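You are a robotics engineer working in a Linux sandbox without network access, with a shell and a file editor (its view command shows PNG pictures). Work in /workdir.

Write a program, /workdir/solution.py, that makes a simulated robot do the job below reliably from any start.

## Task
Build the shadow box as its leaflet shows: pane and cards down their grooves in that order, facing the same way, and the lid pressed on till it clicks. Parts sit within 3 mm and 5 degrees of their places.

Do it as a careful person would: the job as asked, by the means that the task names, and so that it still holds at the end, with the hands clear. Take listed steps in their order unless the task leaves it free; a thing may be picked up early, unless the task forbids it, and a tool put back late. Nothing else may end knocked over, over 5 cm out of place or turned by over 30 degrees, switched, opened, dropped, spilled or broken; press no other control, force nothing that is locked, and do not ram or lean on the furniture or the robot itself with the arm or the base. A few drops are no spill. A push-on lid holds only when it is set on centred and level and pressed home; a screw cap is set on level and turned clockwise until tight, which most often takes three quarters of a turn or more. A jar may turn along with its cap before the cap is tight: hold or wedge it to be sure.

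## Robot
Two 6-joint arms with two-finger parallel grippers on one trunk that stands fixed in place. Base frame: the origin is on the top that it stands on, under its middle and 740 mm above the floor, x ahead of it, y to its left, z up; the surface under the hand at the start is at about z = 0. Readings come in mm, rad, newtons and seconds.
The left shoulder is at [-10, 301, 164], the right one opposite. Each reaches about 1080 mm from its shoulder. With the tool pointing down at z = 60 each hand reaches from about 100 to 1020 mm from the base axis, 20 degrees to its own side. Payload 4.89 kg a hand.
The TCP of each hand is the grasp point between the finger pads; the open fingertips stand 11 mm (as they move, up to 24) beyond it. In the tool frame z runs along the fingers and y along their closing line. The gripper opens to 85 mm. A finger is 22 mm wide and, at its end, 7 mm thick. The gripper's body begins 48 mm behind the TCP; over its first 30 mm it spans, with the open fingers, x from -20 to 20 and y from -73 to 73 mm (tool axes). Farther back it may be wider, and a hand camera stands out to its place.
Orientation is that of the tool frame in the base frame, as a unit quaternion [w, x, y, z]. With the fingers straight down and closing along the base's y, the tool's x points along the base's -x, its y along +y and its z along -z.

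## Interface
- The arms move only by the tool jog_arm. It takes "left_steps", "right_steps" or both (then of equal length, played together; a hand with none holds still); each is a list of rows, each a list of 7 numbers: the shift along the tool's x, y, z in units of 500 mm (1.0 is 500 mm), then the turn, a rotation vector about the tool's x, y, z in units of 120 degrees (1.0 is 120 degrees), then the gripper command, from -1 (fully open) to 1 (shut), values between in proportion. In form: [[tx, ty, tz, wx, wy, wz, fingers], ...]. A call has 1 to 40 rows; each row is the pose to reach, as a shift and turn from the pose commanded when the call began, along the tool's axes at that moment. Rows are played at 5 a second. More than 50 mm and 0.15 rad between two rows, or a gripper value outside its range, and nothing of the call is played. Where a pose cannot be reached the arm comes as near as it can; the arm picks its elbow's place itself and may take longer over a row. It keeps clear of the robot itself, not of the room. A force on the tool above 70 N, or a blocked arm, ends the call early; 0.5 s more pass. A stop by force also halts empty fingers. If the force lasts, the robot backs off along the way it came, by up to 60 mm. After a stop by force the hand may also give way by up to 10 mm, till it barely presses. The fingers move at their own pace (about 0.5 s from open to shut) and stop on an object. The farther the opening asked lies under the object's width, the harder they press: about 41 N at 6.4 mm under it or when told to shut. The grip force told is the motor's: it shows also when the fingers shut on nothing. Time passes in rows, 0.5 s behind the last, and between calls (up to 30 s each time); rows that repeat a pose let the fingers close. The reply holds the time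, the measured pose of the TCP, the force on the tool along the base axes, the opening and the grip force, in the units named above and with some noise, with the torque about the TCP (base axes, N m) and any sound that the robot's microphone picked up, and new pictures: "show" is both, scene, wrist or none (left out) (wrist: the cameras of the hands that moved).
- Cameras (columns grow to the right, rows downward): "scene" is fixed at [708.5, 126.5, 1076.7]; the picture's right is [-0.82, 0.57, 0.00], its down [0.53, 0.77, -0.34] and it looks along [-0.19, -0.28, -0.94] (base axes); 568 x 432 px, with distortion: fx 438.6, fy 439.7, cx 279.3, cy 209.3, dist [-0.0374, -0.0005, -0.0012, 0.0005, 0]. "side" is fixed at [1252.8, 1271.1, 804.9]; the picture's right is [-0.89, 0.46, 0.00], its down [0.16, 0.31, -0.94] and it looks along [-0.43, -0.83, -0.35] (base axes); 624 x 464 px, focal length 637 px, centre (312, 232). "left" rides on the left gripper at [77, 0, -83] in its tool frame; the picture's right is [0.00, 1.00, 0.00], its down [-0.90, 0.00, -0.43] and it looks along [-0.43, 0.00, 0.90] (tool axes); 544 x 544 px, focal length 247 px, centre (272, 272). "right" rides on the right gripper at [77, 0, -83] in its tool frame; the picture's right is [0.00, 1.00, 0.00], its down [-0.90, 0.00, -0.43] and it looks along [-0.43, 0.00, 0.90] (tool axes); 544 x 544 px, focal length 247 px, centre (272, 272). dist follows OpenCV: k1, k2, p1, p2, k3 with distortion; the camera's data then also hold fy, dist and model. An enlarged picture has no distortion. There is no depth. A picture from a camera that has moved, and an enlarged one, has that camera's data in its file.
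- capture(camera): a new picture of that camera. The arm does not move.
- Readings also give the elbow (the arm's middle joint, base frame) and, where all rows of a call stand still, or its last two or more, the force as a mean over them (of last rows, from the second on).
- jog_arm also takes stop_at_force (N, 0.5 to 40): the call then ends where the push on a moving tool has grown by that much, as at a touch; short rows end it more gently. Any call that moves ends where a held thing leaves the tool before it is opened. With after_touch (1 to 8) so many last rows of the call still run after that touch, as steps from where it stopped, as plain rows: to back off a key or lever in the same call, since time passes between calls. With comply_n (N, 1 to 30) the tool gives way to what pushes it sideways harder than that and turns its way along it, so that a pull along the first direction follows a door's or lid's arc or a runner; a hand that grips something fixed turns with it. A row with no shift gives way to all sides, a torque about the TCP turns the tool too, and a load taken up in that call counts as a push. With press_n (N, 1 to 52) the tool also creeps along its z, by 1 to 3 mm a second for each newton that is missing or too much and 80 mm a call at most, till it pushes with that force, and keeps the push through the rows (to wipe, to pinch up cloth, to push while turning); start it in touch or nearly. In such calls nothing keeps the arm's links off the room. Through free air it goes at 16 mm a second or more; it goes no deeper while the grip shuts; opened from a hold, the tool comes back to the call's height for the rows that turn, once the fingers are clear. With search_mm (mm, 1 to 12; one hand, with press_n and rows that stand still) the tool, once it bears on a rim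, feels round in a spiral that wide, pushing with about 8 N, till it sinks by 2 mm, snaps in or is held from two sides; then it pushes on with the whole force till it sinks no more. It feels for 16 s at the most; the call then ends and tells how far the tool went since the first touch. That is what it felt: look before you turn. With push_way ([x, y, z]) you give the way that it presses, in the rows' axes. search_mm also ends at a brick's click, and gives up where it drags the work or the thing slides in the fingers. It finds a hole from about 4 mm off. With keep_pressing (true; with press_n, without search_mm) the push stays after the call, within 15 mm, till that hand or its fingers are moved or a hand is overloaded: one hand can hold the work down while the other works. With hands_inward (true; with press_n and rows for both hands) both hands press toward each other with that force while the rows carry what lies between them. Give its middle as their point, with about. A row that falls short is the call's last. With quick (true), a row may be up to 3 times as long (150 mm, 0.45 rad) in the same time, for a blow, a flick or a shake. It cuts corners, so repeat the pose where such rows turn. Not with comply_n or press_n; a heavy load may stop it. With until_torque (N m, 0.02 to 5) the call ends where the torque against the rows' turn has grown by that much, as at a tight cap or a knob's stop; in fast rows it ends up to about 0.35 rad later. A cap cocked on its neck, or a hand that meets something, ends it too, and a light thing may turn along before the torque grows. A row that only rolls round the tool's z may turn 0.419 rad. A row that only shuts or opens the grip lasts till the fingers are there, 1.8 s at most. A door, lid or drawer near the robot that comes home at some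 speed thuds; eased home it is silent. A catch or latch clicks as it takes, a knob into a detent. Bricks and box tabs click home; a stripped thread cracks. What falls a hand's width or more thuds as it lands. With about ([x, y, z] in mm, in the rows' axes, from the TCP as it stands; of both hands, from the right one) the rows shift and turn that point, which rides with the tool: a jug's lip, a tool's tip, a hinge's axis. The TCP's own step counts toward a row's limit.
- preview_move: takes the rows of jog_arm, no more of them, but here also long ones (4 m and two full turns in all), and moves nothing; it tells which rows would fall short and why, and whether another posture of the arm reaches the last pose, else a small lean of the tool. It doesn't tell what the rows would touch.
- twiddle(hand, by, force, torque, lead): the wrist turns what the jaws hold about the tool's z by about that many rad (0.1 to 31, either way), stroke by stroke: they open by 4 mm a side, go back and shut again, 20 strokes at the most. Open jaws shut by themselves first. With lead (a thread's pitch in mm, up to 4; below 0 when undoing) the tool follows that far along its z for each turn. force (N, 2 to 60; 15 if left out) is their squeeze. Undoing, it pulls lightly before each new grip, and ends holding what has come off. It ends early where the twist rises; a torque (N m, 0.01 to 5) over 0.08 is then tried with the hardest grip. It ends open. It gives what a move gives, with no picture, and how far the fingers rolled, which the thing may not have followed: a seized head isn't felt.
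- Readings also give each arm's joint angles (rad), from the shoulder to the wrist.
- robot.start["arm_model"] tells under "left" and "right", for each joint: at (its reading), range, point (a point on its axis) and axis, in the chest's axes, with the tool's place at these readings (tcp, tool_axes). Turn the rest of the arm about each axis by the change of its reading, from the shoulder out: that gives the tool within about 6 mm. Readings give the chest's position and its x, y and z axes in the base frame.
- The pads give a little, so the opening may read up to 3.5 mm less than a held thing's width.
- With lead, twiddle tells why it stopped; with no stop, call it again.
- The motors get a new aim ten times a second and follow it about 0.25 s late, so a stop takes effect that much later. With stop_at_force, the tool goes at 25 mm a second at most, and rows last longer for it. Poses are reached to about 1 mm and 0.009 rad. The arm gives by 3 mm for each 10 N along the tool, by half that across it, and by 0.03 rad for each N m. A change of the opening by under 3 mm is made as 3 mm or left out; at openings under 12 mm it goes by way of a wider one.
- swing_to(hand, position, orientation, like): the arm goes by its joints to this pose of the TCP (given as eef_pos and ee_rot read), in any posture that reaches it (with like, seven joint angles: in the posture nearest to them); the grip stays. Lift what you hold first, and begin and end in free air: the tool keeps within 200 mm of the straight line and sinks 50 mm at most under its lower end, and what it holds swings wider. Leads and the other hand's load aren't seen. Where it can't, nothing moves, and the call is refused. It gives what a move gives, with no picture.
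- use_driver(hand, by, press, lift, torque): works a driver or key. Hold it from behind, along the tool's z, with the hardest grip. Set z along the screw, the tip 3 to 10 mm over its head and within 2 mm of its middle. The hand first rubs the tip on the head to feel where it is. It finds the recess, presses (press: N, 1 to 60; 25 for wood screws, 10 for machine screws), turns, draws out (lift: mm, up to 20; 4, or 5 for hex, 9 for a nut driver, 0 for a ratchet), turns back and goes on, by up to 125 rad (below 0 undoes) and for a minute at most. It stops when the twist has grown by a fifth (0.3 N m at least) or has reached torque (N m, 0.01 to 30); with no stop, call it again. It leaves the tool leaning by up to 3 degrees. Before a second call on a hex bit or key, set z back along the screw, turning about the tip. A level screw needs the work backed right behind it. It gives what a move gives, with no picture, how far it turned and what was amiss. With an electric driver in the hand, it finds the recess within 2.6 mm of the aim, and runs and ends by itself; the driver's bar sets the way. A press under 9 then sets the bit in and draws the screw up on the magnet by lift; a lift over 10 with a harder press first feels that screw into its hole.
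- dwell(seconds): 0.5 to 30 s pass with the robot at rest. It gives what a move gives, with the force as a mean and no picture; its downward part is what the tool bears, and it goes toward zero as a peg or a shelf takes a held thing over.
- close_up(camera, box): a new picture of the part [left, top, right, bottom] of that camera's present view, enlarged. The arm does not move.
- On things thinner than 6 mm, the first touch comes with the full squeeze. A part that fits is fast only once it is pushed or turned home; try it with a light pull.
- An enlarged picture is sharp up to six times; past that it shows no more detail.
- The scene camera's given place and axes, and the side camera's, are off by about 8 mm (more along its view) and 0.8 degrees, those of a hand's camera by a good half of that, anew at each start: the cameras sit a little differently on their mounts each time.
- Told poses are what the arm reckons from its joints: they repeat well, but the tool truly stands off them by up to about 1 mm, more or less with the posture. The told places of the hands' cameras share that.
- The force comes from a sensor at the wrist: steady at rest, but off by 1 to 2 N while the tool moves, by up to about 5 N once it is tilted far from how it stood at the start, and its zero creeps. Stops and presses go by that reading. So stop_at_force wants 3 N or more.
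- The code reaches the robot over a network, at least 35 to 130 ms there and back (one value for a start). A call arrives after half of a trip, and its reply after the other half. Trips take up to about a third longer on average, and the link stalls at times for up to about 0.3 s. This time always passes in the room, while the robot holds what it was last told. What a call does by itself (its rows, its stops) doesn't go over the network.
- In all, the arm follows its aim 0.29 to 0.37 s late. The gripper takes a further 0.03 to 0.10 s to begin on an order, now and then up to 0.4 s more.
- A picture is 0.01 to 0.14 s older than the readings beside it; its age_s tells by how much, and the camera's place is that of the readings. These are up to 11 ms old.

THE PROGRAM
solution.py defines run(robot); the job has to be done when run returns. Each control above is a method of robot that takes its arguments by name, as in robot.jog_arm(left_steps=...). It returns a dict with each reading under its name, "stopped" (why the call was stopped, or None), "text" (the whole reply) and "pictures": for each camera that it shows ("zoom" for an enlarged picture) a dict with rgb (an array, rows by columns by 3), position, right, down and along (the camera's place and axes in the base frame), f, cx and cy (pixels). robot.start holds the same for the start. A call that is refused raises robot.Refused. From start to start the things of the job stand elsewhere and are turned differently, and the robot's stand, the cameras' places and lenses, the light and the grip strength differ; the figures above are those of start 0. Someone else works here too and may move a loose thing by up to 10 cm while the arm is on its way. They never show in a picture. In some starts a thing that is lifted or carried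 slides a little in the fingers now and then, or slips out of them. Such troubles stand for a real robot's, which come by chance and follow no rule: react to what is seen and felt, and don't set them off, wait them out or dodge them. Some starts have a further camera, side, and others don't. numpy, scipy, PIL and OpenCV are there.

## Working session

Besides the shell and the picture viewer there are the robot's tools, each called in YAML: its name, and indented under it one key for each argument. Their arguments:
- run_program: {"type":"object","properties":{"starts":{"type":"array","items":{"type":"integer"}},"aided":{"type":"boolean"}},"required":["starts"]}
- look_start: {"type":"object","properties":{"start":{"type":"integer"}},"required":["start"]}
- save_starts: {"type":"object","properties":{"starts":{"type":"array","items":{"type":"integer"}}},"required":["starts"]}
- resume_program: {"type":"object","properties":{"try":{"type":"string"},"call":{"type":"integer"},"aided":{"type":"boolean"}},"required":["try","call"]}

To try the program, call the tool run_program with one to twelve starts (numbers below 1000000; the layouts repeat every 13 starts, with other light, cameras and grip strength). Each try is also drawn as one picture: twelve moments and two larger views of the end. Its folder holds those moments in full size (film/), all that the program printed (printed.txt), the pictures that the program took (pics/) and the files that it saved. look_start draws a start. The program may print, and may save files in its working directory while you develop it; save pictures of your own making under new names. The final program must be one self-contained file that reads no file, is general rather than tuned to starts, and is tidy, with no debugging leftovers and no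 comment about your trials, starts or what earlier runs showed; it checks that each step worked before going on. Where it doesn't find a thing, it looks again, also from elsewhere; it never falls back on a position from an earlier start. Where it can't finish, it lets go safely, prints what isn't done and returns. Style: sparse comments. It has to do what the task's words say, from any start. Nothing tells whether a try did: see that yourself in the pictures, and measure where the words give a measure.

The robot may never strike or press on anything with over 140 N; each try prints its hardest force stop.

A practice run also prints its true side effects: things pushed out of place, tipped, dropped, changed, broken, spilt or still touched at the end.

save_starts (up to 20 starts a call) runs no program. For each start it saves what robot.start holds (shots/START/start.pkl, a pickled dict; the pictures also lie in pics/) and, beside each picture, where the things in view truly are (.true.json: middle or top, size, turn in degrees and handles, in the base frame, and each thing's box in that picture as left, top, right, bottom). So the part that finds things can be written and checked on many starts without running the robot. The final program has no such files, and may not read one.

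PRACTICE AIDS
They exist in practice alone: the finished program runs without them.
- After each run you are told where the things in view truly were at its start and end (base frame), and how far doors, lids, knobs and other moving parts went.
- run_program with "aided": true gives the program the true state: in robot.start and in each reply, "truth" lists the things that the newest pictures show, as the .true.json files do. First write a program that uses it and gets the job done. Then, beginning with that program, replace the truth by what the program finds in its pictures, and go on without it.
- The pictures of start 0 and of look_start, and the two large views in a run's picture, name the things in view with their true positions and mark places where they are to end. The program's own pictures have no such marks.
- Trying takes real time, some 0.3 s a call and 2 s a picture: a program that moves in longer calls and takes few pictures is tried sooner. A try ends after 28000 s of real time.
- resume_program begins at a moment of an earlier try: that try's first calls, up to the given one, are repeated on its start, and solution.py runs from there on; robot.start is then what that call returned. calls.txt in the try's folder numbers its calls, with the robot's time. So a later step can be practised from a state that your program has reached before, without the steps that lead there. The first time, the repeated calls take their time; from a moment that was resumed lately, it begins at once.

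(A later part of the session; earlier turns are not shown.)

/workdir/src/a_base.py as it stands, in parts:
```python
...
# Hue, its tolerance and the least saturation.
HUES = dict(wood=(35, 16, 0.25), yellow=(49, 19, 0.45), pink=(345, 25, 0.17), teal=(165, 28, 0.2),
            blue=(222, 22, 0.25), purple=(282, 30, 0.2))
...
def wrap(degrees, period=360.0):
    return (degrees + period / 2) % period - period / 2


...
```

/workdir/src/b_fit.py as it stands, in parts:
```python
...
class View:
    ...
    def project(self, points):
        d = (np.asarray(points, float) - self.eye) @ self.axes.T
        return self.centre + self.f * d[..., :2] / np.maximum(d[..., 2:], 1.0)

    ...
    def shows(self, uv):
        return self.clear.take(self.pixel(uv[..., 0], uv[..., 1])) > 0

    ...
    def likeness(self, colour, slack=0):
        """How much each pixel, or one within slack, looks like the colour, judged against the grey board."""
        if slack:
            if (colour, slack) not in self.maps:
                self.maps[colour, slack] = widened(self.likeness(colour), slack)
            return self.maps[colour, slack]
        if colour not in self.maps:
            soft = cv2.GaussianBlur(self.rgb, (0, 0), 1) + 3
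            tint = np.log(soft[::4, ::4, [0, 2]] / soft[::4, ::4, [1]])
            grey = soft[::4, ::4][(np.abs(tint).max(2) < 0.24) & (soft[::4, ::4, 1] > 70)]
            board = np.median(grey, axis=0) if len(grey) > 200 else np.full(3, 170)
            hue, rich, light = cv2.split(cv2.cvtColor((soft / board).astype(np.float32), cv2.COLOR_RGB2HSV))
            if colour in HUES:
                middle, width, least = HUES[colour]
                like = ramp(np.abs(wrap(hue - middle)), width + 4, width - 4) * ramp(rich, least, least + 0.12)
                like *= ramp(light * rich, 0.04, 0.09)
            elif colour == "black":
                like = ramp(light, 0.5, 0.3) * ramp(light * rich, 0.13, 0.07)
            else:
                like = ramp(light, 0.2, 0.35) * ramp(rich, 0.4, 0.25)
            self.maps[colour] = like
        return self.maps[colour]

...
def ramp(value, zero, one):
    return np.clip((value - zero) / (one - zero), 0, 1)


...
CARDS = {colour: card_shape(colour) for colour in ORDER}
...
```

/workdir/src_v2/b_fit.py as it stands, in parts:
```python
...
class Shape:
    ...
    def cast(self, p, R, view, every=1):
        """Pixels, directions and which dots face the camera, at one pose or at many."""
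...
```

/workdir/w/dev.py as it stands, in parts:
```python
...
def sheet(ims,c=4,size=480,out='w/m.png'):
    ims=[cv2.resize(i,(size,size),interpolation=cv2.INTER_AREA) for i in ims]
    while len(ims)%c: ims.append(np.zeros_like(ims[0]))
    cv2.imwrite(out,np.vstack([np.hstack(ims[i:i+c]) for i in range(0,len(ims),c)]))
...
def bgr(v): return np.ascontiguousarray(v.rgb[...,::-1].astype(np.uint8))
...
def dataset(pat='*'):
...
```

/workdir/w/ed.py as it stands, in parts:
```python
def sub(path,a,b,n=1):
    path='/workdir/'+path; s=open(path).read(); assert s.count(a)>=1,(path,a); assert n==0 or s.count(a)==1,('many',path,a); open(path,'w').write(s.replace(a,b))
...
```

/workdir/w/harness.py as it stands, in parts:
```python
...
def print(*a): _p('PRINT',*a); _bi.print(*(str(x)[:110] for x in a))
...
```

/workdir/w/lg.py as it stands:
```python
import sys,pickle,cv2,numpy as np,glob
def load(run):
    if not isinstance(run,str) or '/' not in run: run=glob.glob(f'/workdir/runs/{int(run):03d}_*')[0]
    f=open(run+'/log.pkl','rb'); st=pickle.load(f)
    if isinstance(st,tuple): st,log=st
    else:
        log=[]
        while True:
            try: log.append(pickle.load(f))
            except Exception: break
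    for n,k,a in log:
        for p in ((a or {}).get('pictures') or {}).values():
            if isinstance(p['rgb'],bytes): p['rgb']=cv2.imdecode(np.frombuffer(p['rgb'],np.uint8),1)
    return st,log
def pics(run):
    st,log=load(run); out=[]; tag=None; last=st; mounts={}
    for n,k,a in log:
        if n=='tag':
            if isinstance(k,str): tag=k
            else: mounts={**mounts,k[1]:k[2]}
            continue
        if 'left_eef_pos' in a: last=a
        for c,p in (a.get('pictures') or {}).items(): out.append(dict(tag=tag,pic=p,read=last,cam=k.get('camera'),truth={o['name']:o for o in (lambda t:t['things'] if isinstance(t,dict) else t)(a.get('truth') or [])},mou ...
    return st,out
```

```bash
cd /workdir && sed -n 300,335p src/d_job.py; cat w/t33.py; cat w/t29.py; ls w/set | head -80; cat w/ed.py w/lt.sh; cat w/t32.py
```

```text
        if abs(wrap(lid.yaw - self.frame.yaw)) > 90:
            lid = lid @ Pose.flat(0, 0, 0, 180)
        if lid.tilt > 50:
            raise Trouble("its knob is out of reach")
        hand, held = self.choose(LID_HOLDS, [self.frame.raised(130), lid.raised(150), lid, lid.raised(160),
                                             self.frame.raised(50), self.frame])
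        hand.aperture = 50
        self.travel(lid.raised(150) @ held.inverse())
        for height in (150, 60) if lid.tilt < 3 and lid.p[2] < BOARD_Z + LID_H + 4 else ():
            hand.go(lid.raised(height) @ held.inverse())
            lid, sure = LID.find([hand.look(lid(RIM), 25)], lid, (24, 24, 8), 3)
            if sure < 0.4:
                raise Trouble("it does not lie where it was seen")
            lid = Pose.flat(*lid.p[:2], BOARD_Z + LID_H, lid.yaw)
        held = self.grip(hand, lid, held)
        if abs(hand.read("opening") - KNOB_D) > 4:
            raise Trouble("the fingers missed its knob")
        hand.rise(210)
        return held

    # ------------------------------------------------------------ putting

    def put_card(self, held):
        hand = self.hand
        for aside in (0, 2, -2, 4, -4):
            over = self.frame.inverse() @ self.seat(self.groove).raised(CARD_H) @ held.inverse().shifted([0, aside, 0])
            self.see_frame(over.raised(45), held(box([-2.5, -73, -CARD_H - 10], [2.5, 73, 0])))
            over = self.frame @ over
            if not hand.move(over.raised(14), stop_at_force=4):
                hand.settle(over.raised(14), held([0, 0, -CARD_H]))
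                if not hand.creep(over.raised(-14), 1.2, 4):
                    break
            if not hand.holding:
                raise Trouble("it slipped out of the fingers")
            hand.go(over.raised(45))
        else:
from dev import *
def hsv(v):
    soft = cv2.GaussianBlur(v.rgb, (0, 0), 1) + 3
    tint = np.log(soft[::4, ::4, [0, 2]] / soft[::4, ::4, [1]])
    grey = soft[::4, ::4][(np.abs(tint).max(2) < 0.24) & (soft[::4, ::4, 1] > 70)]
    board = np.median(grey, axis=0) if len(grey) > 200 else np.full(3, 170)
    return cv2.cvtColor((soft / board).astype(np.float32), cv2.COLOR_RGB2HSV),board
rows={}
for fn,name,P,F,V in dataset():
    s=''
    for v in V:
        uv=v.project(P(CARDS[name].spots)); ok=v.shows(uv)
        if ok.sum()<10: continue
        h,b=hsv(v); q=uv[ok].astype(int); x=h[q[:,1],q[:,0]]; x[:,0]=wrap(x[:,0]-HUES.get(name,(0,))[0]); m=np.median(x,0)
        s+=f' |{m[0]:4.0f} {m[1]:.2f} {m[2]:.2f} L{v.likeness(name)[q[:,1],q[:,0]].mean():.2f}'
    rows.setdefault(name,[]).append(f'{fn:16s} t{P.tilt:2.0f}'+s+f' {b.round()}')
for n in ORDER: print('\n'.join(rows[n]))
from dev import *
import glob,pickle
ref=pickle.load(open('w/rest11b.pkl','rb')); old=pickle.load(open('w/rest11.pkl','rb'))
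class Stop(Exception): pass
def mkjob(run):
    st,log=pickle.load(open('runs/'+run+'/log.pkl','rb'))
    class R: start=st
    j=Job(R); j.find_leaflet(); t=st['truth']; t=t['things'] if isinstance(t,dict) else t; T={}
    for o in t: T.setdefault(o['name'],o)
    for n,k,a in log:
        t=(a or {}).get('truth') or []; t=t['things'] if isinstance(t,dict) else t
        for o in t: T.setdefault(o['name'],o)
    g=lambda key:[o for n,o in T.items() if key in n][0]
    j.frame=Pose.flat(*g('box frame')['centre'][:2],130,0); j.lid=Pose.flat(*g('box lid')['centre'][:2],21,g('box lid')['yaw']-90)
    j.stands={c:Pose.flat(*g(c)['centre'][:2],109,0) for c in ORDER}; j.hand=j.hands[0]
    return j
if __name__=='__main__':
  for d in sorted(glob.glob('runs/011_*')):
    run=d[5:]; j=mkjob(run)
    rooms=[]
    for hand in j.hands:
        path=[hand.eye_at(j.frame.raised(h).p+a*attitude(yaw)[:,0],attitude(yaw,lean)) for yaw,lean,h,a in ((90, 0, 150, 25), (90, 25, 220, 0), (-90, 0, 220, 15), (-90, 25, 170, 0))]
        rooms.append(round(hand.room(path,j.leaflet)))
    print(run,'frame',j.frame.p[1],'calib room',rooms)
    for (r,name),(p,R) in ref.items():
        if r!=run: continue
        card=Pose(p,R)
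        if name=='pane' and r[-3:] in('117','123'): continue
        j.groove=ORDER.index(name); t0=time.process_time()
        j.search=lambda *a:(card,None); sys.modules["dev"].right_way_round=lambda v,c,k:k
        def use(h): j.hand=h
        j.use=use
        def trav(goal,hand=None):
            L=sys._getframe(1); who=L.f_code.co_name; L=L.f_locals
            if who=='fetch_card': print('   ',name,'direct',j.hand.side,L['aperture'],'tilt',round(goal.tilt),end=' ')
            else:
                held=L['held']; tip=held.inverse()([0,0,24]); g=L['path'][-1]; m=j.plan_meeting(j.hand,held)
                gap=clearance(np.concatenate([placed(L['balls'],q) for q in L['path']]),L['things'])
                print('   ',name,'scoop',j.hand.side,len(L['options']),'tip',tip,'slant',round(held.tilt if held.R[2,2]<0 else 180-held.tilt),'miss',round(np.degrees(np.arcsin(g.R[:,2]@card.R[:,0]))),'tilt',round(g.tilt),'z',g.R[:,2],'gap',round(gap,1),'meet tilt',round((m[0]@held.inverse()).tilt),end=' ')
            raise Stop
        j.travel=trav
        try: j.fetch_card([])
        except Stop: pass
        except Trouble as e: print('   ',name,e,end=' ')
        print(round(time.process_time()-t0,1))
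113_pink.pkl
113_teal.pkl
114_blue.pkl
114_yellow.pkl
115_black.pkl
115_blue.pkl
115_pane.pkl
116_pink.pkl
116_yellow.pkl
117_pane.pkl
117_yellow.pkl
118_pane.pkl
118_teal.pkl
119_pane.pkl
119_purple.pkl
119_teal.pkl
120_blue.pkl
120_pane.pkl
120_teal.pkl
121_purple.pkl
121_teal.pkl
122_black.pkl
122_pane.pkl
123_pane.pkl
123_yellow.pkl
124_black.pkl
124_pane.pkl
125_yellow_100.pkl
125_yellow_122.pkl
125_yellow_56.pkl
125_yellow_63.pkl
125_yellow_71.pkl
125_yellow_78.pkl
125_yellow_85.pkl
125_yellow_92.pkl
126_pink_112.pkl
126_pink_119.pkl
126_yellow_54.pkl
126_yellow_61.pkl
127_pink_124.pkl
127_pink_130.pkl
127_pink_136.pkl
127_pink_149.pkl
127_pink_163.pkl
127_yellow_56.pkl
127_yellow_63.pkl
128_pink_167.pkl
128_pink_174.pkl
128_yellow_105.pkl
128_yellow_112.pkl
128_yellow_62.pkl
128_yellow_69.pkl
128_yellow_76.pkl
128_yellow_83.pkl
128_yellow_91.pkl
128_yellow_98.pkl
def sub(path,a,b,n=1):
    path='/workdir/'+path; s=open(path).read(); assert s.count(a)>=1,(path,a); assert n==0 or s.count(a)==1,('many',path,a); open(path,'w').write(s.replace(a,b))
A,B,F,H,P,J=('src/'+n+'.py' for n in('a_base','b_fit','b_find','c_hand','c_plan','d_job'))
#!/bin/bash
# log without the preparation
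for r in "$@"; do echo "#### $r"; sed -n '/^==/,$p' runs/$r/log.txt | grep -v 'chose\|see_frame.*sure 0.[6-9]' | cut -c1-175 | head -${N:-60}; done
from dev import *
ims=[]
for run,want in (('013_start125',(71,78)),('013_start127',(143,149))):
  for V in circles(run,12):
    if V[-1].call not in want: continue
    name=V[0].name; sh=CARDS[name]; t=tru(V[0],name); f=tru(V[0],'box frame'); F=Pose.flat(*f['centre'][:2],130,0)
    if V[-1].call==want[0]: P,s=sh.hunt(V,*landings(sh,np.array(t['centre']),60,F)); print('wide',P.p,s)
    else:
        at=P.p[None],P.R[None],V
        print('narrow',sh.settle(V,P,(5,)*6)[1],sh.coloured(*at),[sh.outlined(*at,s) for s in (8,4,2,1,0.25)])
        Q,s=sh.hunt(V,*guesses(P,sh.spots.mean(0),6,6)); at=Q.p[None],Q.R[None],V; print(s,sh.coloured(*at),[sh.outlined(*at,s) for s in (8,4,2,1,0.25)])
        for v in V: ims.append(draw(v,sh,Q,im=draw(v,sh,P)))
        ims.append(cv2.cvtColor((V[0].likeness(name)*255).astype(np.uint8),cv2.COLOR_GRAY2BGR))
sheet(ims,4,420)
```

```bash
cd /workdir && python3 w/t33.py 2>&1 | head -70
```

```text
114_yellow       t35 |  -9 0.70 0.88 L1.00 |  -9 0.71 0.83 L0.89 | -12 0.75 0.83 L0.60 [201. 194. 178.]
116_yellow       t57 |   4 0.57 1.11 L0.92 |   5 0.53 1.11 L0.61 |   9 0.46 1.15 L0.16 [223. 216. 199.]
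117_yellow       t76 |   3 0.50 1.24 L0.44 |   3 0.52 1.19 L0.53 |  16 0.38 1.20 L0.00 [221. 206. 184.]
123_yellow       t45 |  -0 0.62 1.06 L0.84 |   1 0.55 1.08 L0.69 |   4 0.55 1.10 L0.75 [233. 224. 208.]
125_yellow_100   t75 |  19 0.43 1.15 L0.13 |  18 0.44 1.22 L0.08 |  20 0.41 1.21 L0.01 [225. 208. 176.]
125_yellow_122   t75 |  16 0.40 1.21 L0.03 |  15 0.48 1.17 L0.29 |  16 0.35 1.08 L0.00 [245. 238. 209.]
125_yellow_56    t75 |  18 0.43 1.21 L0.02 |  18 0.38 1.09 L0.01 |  20 0.43 1.20 L0.01 [229. 213. 184.]
125_yellow_63    t75 |  18 0.40 1.16 L0.01 |  18 0.41 1.15 L0.01 |  23 0.40 1.18 L0.00 [238. 219. 187.]
125_yellow_71    t75 |   4 0.57 1.14 L0.84 |  14 0.51 1.06 L0.36 |  14 0.35 1.02 L0.21 [257. 253. 227.]
125_yellow_78    t75 |  17 0.42 1.26 L0.04 |  15 0.42 1.20 L0.12 |  18 0.34 1.09 L0.00 [246. 236. 204.]
125_yellow_85    t75 |  14 0.52 1.08 L0.52 |  13 0.50 1.04 L0.45 |  16 0.38 1.08 L0.00 [247. 239. 214.]
125_yellow_92    t75 |  17 0.40 1.23 L0.02 |  15 0.38 1.14 L0.07 |  18 0.34 1.09 L0.00 [246. 236. 204.]
126_yellow_54    t 8 |   0 0.55 1.06 L0.67 |   0 0.59 1.06 L0.74 | -10 0.73 0.77 L0.88 [222. 208. 182.]
126_yellow_61    t 8 |   0 0.58 1.12 L0.83 |   0 0.60 1.09 L0.75 | -10 0.74 0.78 L0.99 [216. 203. 177.]
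127_yellow_56    t 0 |  -3 0.62 1.01 L0.66 |  -6 0.51 0.99 L0.50 | -10 0.70 0.74 L0.87 [187. 168. 147.]
127_yellow_63    t 0 |  -3 0.62 1.06 L0.71 |  -3 0.53 1.05 L0.56 | -10 0.77 0.80 L0.94 [178. 163. 142.]
128_yellow_105   t90 |  14 0.47 1.19 L0.38 |   3 0.51 1.21 L0.49 |  17 0.34 1.14 L0.19 [233. 225. 210.]
128_yellow_112   t90 |  15 0.37 1.18 L0.19 |  13 0.43 1.28 L0.26 |  16 0.33 1.16 L0.20 [229. 222. 206.]
128_yellow_62    t90 |   9 0.40 1.26 L0.23 |   6 0.45 1.24 L0.28 |  13 0.38 1.22 L0.19 [205. 196. 181.]
128_yellow_69    t90 |   8 0.41 1.30 L0.23 |  11 0.39 1.32 L0.20 |   8 0.40 1.27 L0.22 [196. 192. 178.]
128_yellow_76    t90 |   9 0.39 1.25 L0.22 |  10 0.39 1.23 L0.20 |  17 0.37 1.22 L0.16 [209. 194. 177.]
128_yellow_83    t90 |   8 0.40 1.31 L0.23 |   9 0.41 1.31 L0.20 |   9 0.40 1.27 L0.21 [190. 185. 172.]
128_yellow_91    t90 |  16 0.49 1.14 L0.26 |  19 0.40 1.12 L0.14 |  18 0.42 1.20 L0.26 [225. 214. 198.]
128_yellow_98    t90 |  10 0.46 1.21 L0.33 |  17 0.46 1.14 L0.26 |  16 0.37 1.21 L0.20 [219. 213. 198.]
113_pink         t75 | -51 0.12 1.17 L0.02 | -13 0.23 1.20 L0.55 | -52 0.16 1.21 L0.01 [207. 192. 168.]
116_pink         t41 |   8 0.43 0.87 L0.84 |   6 0.46 0.88 L0.94 |  14 0.57 0.65 L0.95 [231. 224. 207.]
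126_pink_112     t 1 |   4 0.35 0.95 L0.68 |  -1 0.29 1.00 L0.70 |   8 0.51 0.65 L0.94 [204. 192. 162.]
126_pink_119     t 1 |   2 0.38 0.98 L0.67 |  -1 0.37 1.05 L0.85 |  12 0.52 0.70 L0.89 [211. 207. 188.]
127_pink_124     t75 | -40 0.10 1.12 L0.00 | -14 0.31 1.28 L0.86 | -47 0.19 1.26 L0.11 [194. 179. 152.]
127_pink_130     t75 | -30 0.16 1.20 L0.10 | -14 0.32 1.15 L0.89 | -37 0.19 1.22 L0.27 [211. 196. 170.]
127_pink_136     t75 | -25 0.18 1.25 L0.05 | -14 0.30 1.28 L0.82 | -55 0.18 1.25 L0.12 [212. 195. 166.]
127_pink_149     t75 | -27 0.17 1.22 L0.01 | -16 0.30 1.30 L0.74 | -61 0.17 1.22 L0.17 [220. 203. 175.]
127_pink_163     t75 | -14 0.21 1.23 L0.32 | -16 0.21 1.23 L0.31 | -21 0.17 1.19 L0.09 [215. 208. 190.]
128_pink_167     t 3 |  -6 0.29 0.95 L0.58 |  -6 0.27 0.95 L0.63 |   6 0.51 0.57 L0.94 [236. 219. 189.]
128_pink_174     t 3 | -10 0.30 0.96 L0.58 |  -5 0.34 1.02 L0.75 |  11 0.54 0.61 L0.94 [230. 224. 209.]
113_teal         t88 |  12 0.61 0.75 L1.00 |  13 0.58 0.89 L0.84 |  12 0.59 0.88 L0.94 [217. 207. 190.]
118_teal         t 6 |   5 0.55 0.39 L1.00 |  -1 0.48 0.66 L0.56 |  -2 0.63 0.41 L0.78 [208. 199. 180.]
119_teal         t90 |  14 0.56 0.96 L1.00 |  15 0.54 0.95 L1.00 |  17 0.49 1.10 L1.00 [206. 198. 172.]
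120_teal         t90 |  19 0.49 1.16 L1.00 |  20 0.50 1.14 L1.00 |  21 0.49 1.16 L1.00 [197. 195. 177.]
121_teal         t 2 |   7 0.45 0.69 L0.83 |   9 0.46 0.65 L0.91 |  -1 0.61 0.34 L0.90 [219. 203. 181.]
114_blue         t52 |  -3 0.63 1.13 L1.00 |  -3 0.65 1.11 L1.00 |  -4 0.64 1.18 L1.00 [203. 196. 179.]
115_blue         t56 |   0 0.70 1.10 L1.00 |  -4 0.65 1.19 L1.00 [199. 185. 164.]
120_blue         t 0 |   2 0.53 0.66 L0.85 |   2 0.52 0.70 L0.86 |   1 0.72 0.31 L0.87 [188. 188. 170.]
119_purple       t89 |  -7 0.44 0.91 L1.00 |  -6 0.45 0.79 L1.00 |  86 0.43 0.58 L0.09 [214. 205. 179.]
121_purple       t 0 |  -3 0.42 0.47 L0.85 |   8 0.58 0.25 L0.78 [229. 214. 189.]
115_black        t17 | -42 0.17 0.17 L1.00 | -37 0.20 0.14 L1.00 |   2 0.31 0.13 L0.99 [225. 211. 191.]
122_black        t 9 |  -2 0.18 0.20 L0.97 |  -1 0.17 0.20 L0.96 |  12 0.35 0.09 L0.97 [234. 222. 196.]
124_black        t89 | -42 0.14 0.34 L0.87 | -34 0.14 0.34 L0.69 | -44 0.12 0.34 L0.83 [223. 212. 194.]
115_pane         t81 |-144 0.17 1.31 L1.00 |-142 0.14 1.40 L1.00 |-142 0.14 1.35 L1.00 [222. 210. 190.]
117_pane         t90 |-139 0.18 1.57 L1.00 |-138 0.11 1.45 L1.00 |-137 0.10 1.35 L1.00 [208. 199. 184.]
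118_pane         t90 |-118 0.05 1.20 L0.83 | -99 0.04 1.15 L0.88 |-139 0.14 1.36 L1.00 [219. 208. 189.]
119_pane         t81 |-137 0.14 1.46 L0.92 |-136 0.13 1.41 L1.00 |-138 0.13 1.41 L0.91 [202. 194. 169.]
120_pane         t87 |-141 0.20 1.41 L1.00 |-138 0.15 1.42 L1.00 |-137 0.14 1.33 L1.00 [226. 216. 194.]
122_pane         t90 |-143 0.19 1.44 L1.00 |-142 0.15 1.34 L1.00 |-138 0.12 1.21 L1.00 [242. 233. 214.]
123_pane         t89 |-143 0.17 1.48 L1.00 |-139 0.13 1.43 L1.00 |-137 0.11 1.28 L1.00 [228. 219. 202.]
124_pane         t89 |-137 0.12 1.43 L1.00 |-137 0.13 1.44 L1.00 |-140 0.13 1.41 L0.86 [183. 175. 162.]
```

```bash
cd /workdir && cat > w/t34.py <<'E'
from dev import *
ims=[]
for pat in sys.argv[1:]:
  for fn,name,P,F,V in dataset(pat):
    for v in V[:3]:
        im=bgr(v); cv2.putText(im,fn,(4,16),0,0.55,(255,0,255),1); ims.append(im)
sheet(ims,6,320)
E
python3 w/t34.py 125_yellow_56 125_yellow_71 127_pink_124 127_pink_136 113_pink 116_pink 126_pink_112 114_yellow
```

```text
(no output)
```

View /workdir/w/m.png

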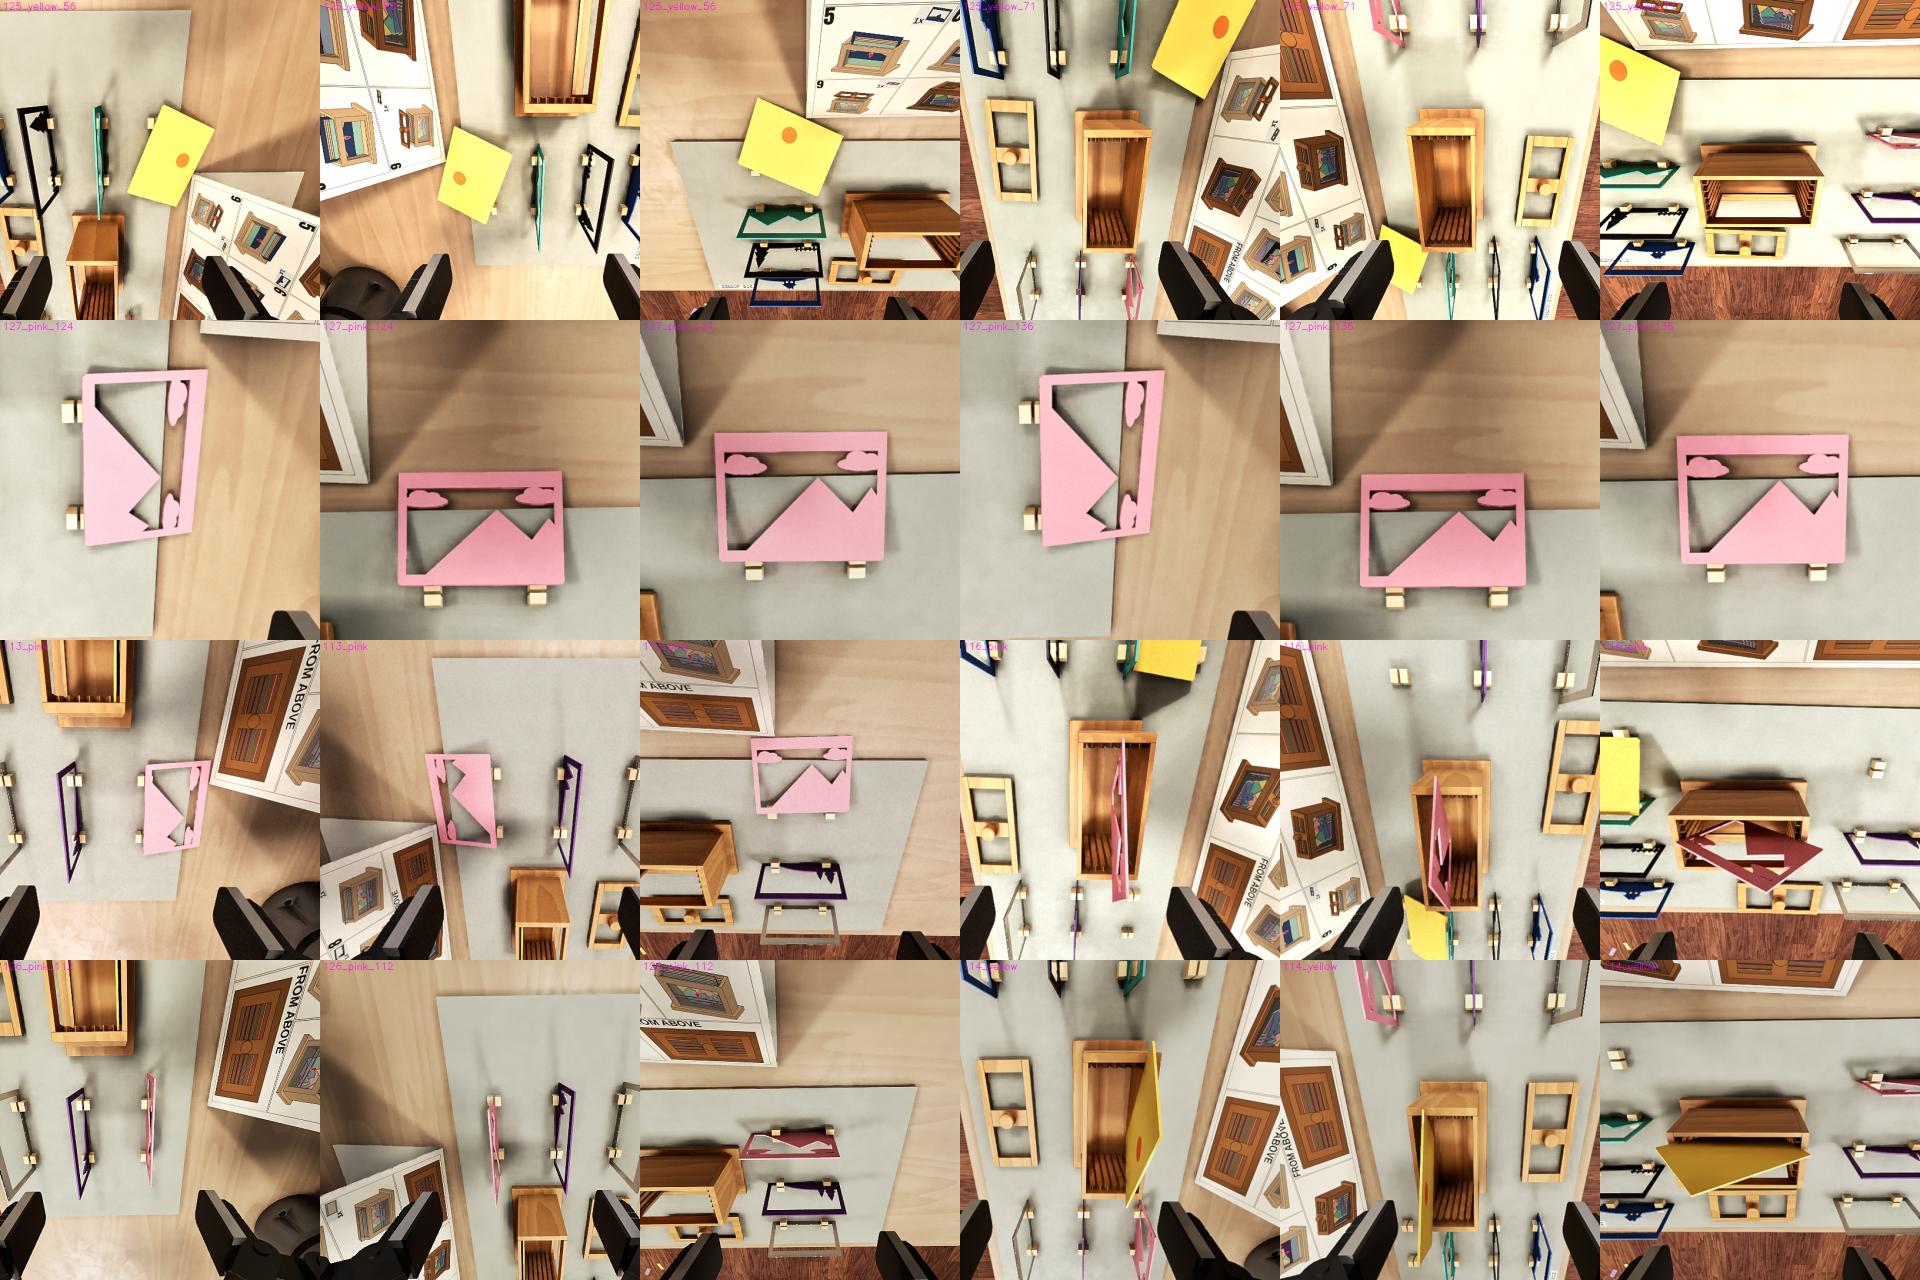

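```bash
cd /workdir && cat > w/t35.py <<'E'
from dev import *
def conv(v,k,blend):
    soft = cv2.GaussianBlur(v.rgb, (0, 0), 1) + 3
    tint = np.log(soft[::4, ::4, [0, 2]] / soft[::4, ::4, [1]])
    grey = soft[::4, ::4][(np.abs(tint).max(2) < 0.24) & (soft[::4, ::4, 1] > 70)]
    board = np.median(grey, axis=0) if len(grey) > 200 else np.full(3, 170)
    f=lambda a:a+k*np.maximum(a-200,0)**2/55
    x=f(soft)/f(board)
    if blend: 
        w=ramp(soft.max(2,keepdims=True),215,255)*blend
        x=x*(board/board.mean())**w
    return cv2.cvtColor(x.astype(np.float32), cv2.COLOR_RGB2HSV),soft
for fn,name,P,F,V in dataset():
    if name not in('yellow','pink'): continue
    if fn.count('_')>1 and fn not in ('125_yellow_56','125_yellow_71','126_yellow_54','127_yellow_56','128_yellow_62','128_yellow_105','127_pink_124','127_pink_149','127_pink_163','126_pink_112','128_pink_167'): continue
    for v in V:
        uv=v.project(P(CARDS[name].spots)); ok=v.shows(uv)
        if ok.sum()<10: continue
        q=uv[ok].astype(int); s=''
        for k,b in((0,0),(1.5,0),(0,1)):
            h,soft=conv(v,k,b); x=h[q[:,1],q[:,0]]; x[:,0]=wrap(x[:,0]-HUES[name][0]); m=np.median(x,0)
            s+=f' |{m[0]:4.0f} {m[1]:.2f} {m[2]:.2f}'
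        print(f'{fn:16s}',np.median(soft[q[:,1],q[:,0]],0).round(),s)
E
python3 w/t35.py
```

```text
113_pink         [257. 212. 221.]  | -51 0.12 1.17 | -12 0.29 1.45 |   4 0.18 1.25
113_pink         [252. 184. 193.]  | -13 0.23 1.20 |  -0 0.38 1.52 |   4 0.27 1.26
113_pink         [245. 194. 202.]  | -52 0.16 1.21 | -12 0.30 1.44 |  -3 0.19 1.27
114_yellow       [180. 134.  49.]  |  -9 0.70 0.88 |  -9 0.70 0.88 |  -9 0.70 0.88
114_yellow       [166. 122.  42.]  |  -9 0.71 0.83 |  -9 0.71 0.83 |  -9 0.71 0.83
114_yellow       [166. 118.  36.]  | -12 0.75 0.83 | -12 0.75 0.83 | -12 0.75 0.83
116_pink         [205. 113. 115.]  |   8 0.43 0.87 |   0 0.43 0.77 |   8 0.43 0.87
116_pink         [190. 101. 105.]  |   6 0.46 0.88 |   5 0.45 0.86 |   7 0.46 0.88
116_pink         [149.  63.  59.]  |  14 0.57 0.65 |  11 0.55 0.58 |  14 0.57 0.65
116_yellow       [257. 235.  99.]  |   4 0.57 1.11 |  -5 0.65 1.35 |   3 0.61 1.16
116_yellow       [256. 236. 108.]  |   5 0.53 1.11 |  -4 0.61 1.33 |   4 0.58 1.15
116_yellow       [257. 246. 124.]  |   9 0.46 1.15 |   4 0.57 1.45 |   6 0.52 1.21
117_yellow       [246. 218. 105.]  |   3 0.50 1.24 |  -8 0.60 1.53 |   0 0.56 1.30
117_yellow       [250. 221. 104.]  |   3 0.52 1.19 | -10 0.62 1.49 |  -1 0.58 1.26
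117_yellow       [257. 248. 136.]  |  16 0.38 1.20 |  12 0.51 1.50 |   6 0.47 1.26
123_yellow       [224. 190.  79.]  |  -0 0.62 1.06 |  -5 0.65 1.11 |  -1 0.64 1.07
123_yellow       [217. 198.  92.]  |   1 0.55 1.08 |  -5 0.61 1.12 |  -0 0.58 1.09
123_yellow       [257. 232. 104.]  |   4 0.55 1.10 |  -4 0.62 1.31 |   1 0.60 1.16
125_yellow_56    [257. 257. 129.]  |  18 0.43 1.21 |  21 0.57 1.60 |  11 0.50 1.24
125_yellow_56    [257. 257. 138.]  |  18 0.38 1.09 |  26 0.47 1.27 |  11 0.46 1.12
125_yellow_56    [258. 255. 126.]  |  20 0.43 1.20 |  23 0.56 1.55 |  10 0.51 1.23
125_yellow_71    [257. 233.  94.]  |   4 0.57 1.14 |  -7 0.66 1.44 |   2 0.64 1.22
125_yellow_71    [257. 256. 110.]  |  14 0.51 1.06 |  19 0.53 1.18 |  10 0.56 1.09
125_yellow_71    [258. 258. 151.]  |  14 0.35 1.02 |  18 0.42 1.06 |  11 0.41 1.05
126_pink_112     [199. 124. 124.]  |   4 0.35 0.95 |   3 0.35 0.94 |   5 0.35 0.95
126_pink_112     [200. 134. 136.]  |  -1 0.29 1.00 |  -1 0.31 1.00 |  -1 0.29 1.00
126_pink_112     [132.  64.  61.]  |   8 0.51 0.65 |   8 0.51 0.64 |   8 0.51 0.65
126_yellow_54    [222. 193.  82.]  |   0 0.55 1.06 |  -4 0.56 1.12 |  -0 0.55 1.07
126_yellow_54    [226. 196.  80.]  |   0 0.59 1.06 |  -3 0.61 1.12 |  -0 0.60 1.08
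126_yellow_54    [170. 119.  37.]  | -10 0.73 0.77 |  -7 0.71 0.73 | -10 0.73 0.77
127_pink_124     [258. 216. 225.]  | -40 0.10 1.12 | -16 0.25 1.37 |   2 0.15 1.19
127_pink_124     [235. 155. 166.]  | -14 0.31 1.28 |  -5 0.40 1.47 |  -3 0.33 1.33
127_pink_124     [244. 184. 192.]  | -47 0.19 1.26 | -14 0.32 1.52 |  -4 0.23 1.35
127_pink_149     [258. 201. 208.]  | -27 0.17 1.22 |  -0 0.37 1.62 |   6 0.22 1.31
127_pink_149     [243. 163. 174.]  | -16 0.30 1.30 |  -3 0.42 1.57 |   1 0.32 1.36
127_pink_149     [257. 205. 213.]  | -61 0.17 1.22 | -15 0.32 1.50 |   5 0.20 1.29
127_pink_163     [252. 194. 201.]  | -14 0.21 1.23 |   2 0.39 1.59 |   6 0.23 1.29
127_pink_163     [258. 199. 207.]  | -16 0.21 1.23 |   2 0.41 1.65 |   7 0.23 1.29
127_pink_163     [257. 205. 212.]  | -21 0.17 1.19 |  -0 0.37 1.56 |   7 0.20 1.26
127_yellow_56    [177. 138.  55.]  |  -3 0.62 1.01 |  -3 0.62 1.01 |  -3 0.62 1.01
127_yellow_56    [183. 148.  66.]  |  -6 0.51 0.99 |  -6 0.51 0.99 |  -6 0.51 0.99
127_yellow_56    [139.  92.  32.]  | -10 0.70 0.74 | -10 0.70 0.74 | -10 0.70 0.74
128_pink_167     [212. 139. 142.]  |  -6 0.29 0.95 | -11 0.26 0.91 |  -5 0.29 0.95
128_pink_167     [220. 148. 147.]  |  -6 0.27 0.95 | -14 0.25 0.89 |  -3 0.29 0.96
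128_pink_167     [134.  60.  60.]  |   6 0.51 0.57 |   0 0.46 0.49 |   6 0.51 0.57
128_yellow_105   [258. 254. 125.]  |  14 0.47 1.19 |  14 0.58 1.52 |   9 0.51 1.22
128_yellow_105   [253. 229. 111.]  |   3 0.51 1.21 |  -8 0.62 1.55 |   0 0.56 1.26
128_yellow_105   [258. 258. 160.]  |  17 0.34 1.14 |  20 0.48 1.43 |  11 0.38 1.16
128_yellow_62    [241. 232. 131.]  |   9 0.40 1.26 |   2 0.49 1.50 |   7 0.44 1.30
128_yellow_62    [243. 227. 121.]  |   6 0.45 1.24 |  -3 0.54 1.50 |   4 0.49 1.28
128_yellow_62    [247. 238. 136.]  |  13 0.38 1.22 |   5 0.50 1.49 |   7 0.44 1.26
```

```bash
cd /workdir && cp -r src src_v4 && python3 - <<'E'
import sys; sys.path.insert(0,'w')
from ed import *
sub(B,"""            hue, rich, light = cv2.split(cv2.cvtColor((soft / board).astype(np.float32), cv2.COLOR_RGB2HSV))
""","""            # Overexposed pixels have lost the light's colour cast.
            board = board * (board.mean() / board) ** ramp(soft.max(2, keepdims=True), 215, 255)
            hue, rich, light = cv2.split(cv2.cvtColor((soft / board).astype(np.float32), cv2.COLOR_RGB2HSV))
""")
sub(A,"yellow=(49, 19, 0.45), pink=(345, 25, 0.17)","yellow=(50, 17, 0.32), pink=(345, 21, 0.08)")
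E
cat > w/t36.py <<'E'
from dev import *
ims=[]
for pat in sys.argv[1:]:
  for fn,name,P,F,V in dataset(pat):
    for v in V[:3]:
        im=cv2.cvtColor((v.likeness(name)*255).astype(np.uint8),cv2.COLOR_GRAY2BGR); cv2.putText(im,fn,(4,16),0,0.55,(255,0,255),1); ims.append(im)
sheet(ims,6,280)
E
python3 w/t36.py 125_yellow_56 125_yellow_71 127_pink_124 127_pink_136 113_pink 116_pink 126_pink_112 114_yellow; python3 w/t33.py | cut -c1-110 | sed -n '1,56p' | awk '{s=$1; for(i=1;i<=NF;i++) if($i ~ /^L/) s=s" "$i; printf "%s; ", s} END{print ""}'
```

```text
114_yellow L0.96 L0.94 L0.60; 116_yellow L1.00 L1.00 L1.00; 117_yellow L1.00 L1.00 L1.00; 123_yellow L0.84 L0.84 L1.00; 125_yellow_100 L1.00 L1.00 L1.00; 125_yellow_122 L1.00 L0.99 L0.89; 125_yellow_56 L1.00 L0.99 L1.00; 125_yellow_63 L1.00 L1.00 L1.00; 125_yellow_71 L1.00 L0.95 L0.81; 125_yellow_78 L1.00 L1.00 L0.89; 125_yellow_85 L0.98 L1.00 L0.96; 125_yellow_92 L1.00 L0.97 L0.89; 126_yellow_54 L1.00 L0.98 L0.99; 126_yellow_61 L1.00 L0.96 L0.98; 127_yellow_56 L0.85 L0.91 L0.95; 127_yellow_63 L0.87 L0.93 L0.94; 128_yellow_105 L0.96 L0.96 L0.61; 128_yellow_112 L0.73 L0.97 L0.59; 128_yellow_62 L0.96 L0.98 L0.94; 128_yellow_69 L1.00 L1.00 L0.99; 128_yellow_76 L0.98 L0.95 L0.89; 128_yellow_83 L1.00 L1.00 L0.96; 128_yellow_91 L0.82 L0.43 L0.92; 128_yellow_98 L0.93 L0.97 L0.81; 113_pink L0.80 L1.00 L0.91; 116_pink L0.97 L1.00 L0.90; 126_pink_112 L0.88 L0.89 L0.92; 126_pink_119 L0.84 L0.94 L0.91; 127_pink_124 L0.63 L1.00 L0.97; 127_pink_130 L0.98 L1.00 L1.00; 127_pink_136 L1.00 L1.00 L1.00; 127_pink_149 L1.00 L1.00 L0.95; 127_pink_163 L1.00 L1.00 L0.95; 128_pink_167 L0.68 L0.74 L0.93; 128_pink_174 L0.60 L0.87 L0.94; 113_teal L1.00 L0.84 L0.94; 118_teal L1.00 L0.56 L0.78; 119_teal L1.00 L1.00 L1.00; 120_teal L1.00 L1.00 L1.00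; 121_teal L0.83 L0.91 L0.90; 114_blue L1.00 L1.00 L1.00; 115_blue L1.00 L1.00; 120_blue L0.85 L0.86 L0.87; 119_purple L1.00 L1.00 L0.09; 121_purple L0.85 L0.78; 115_black L1.00 L1.00 L0.99; 122_black L0.97 L0.96 L0.97; 124_black L0.87 L0.69 L0.83; 115_pane L1.00 L1.00 L1.00; 117_pane L1.00 L1.00 L1.00; 118_pane L0.80 L0.87 L1.00; 119_pane L0.92 L1.00 L0.90; 120_pane L1.00 L1.00 L1.00; 122_pane L1.00 L1.00 L1.00; 123_pane L1.00 L1.00 L1.00; 124_pane L1.00 L1.00 L0.86; 
```

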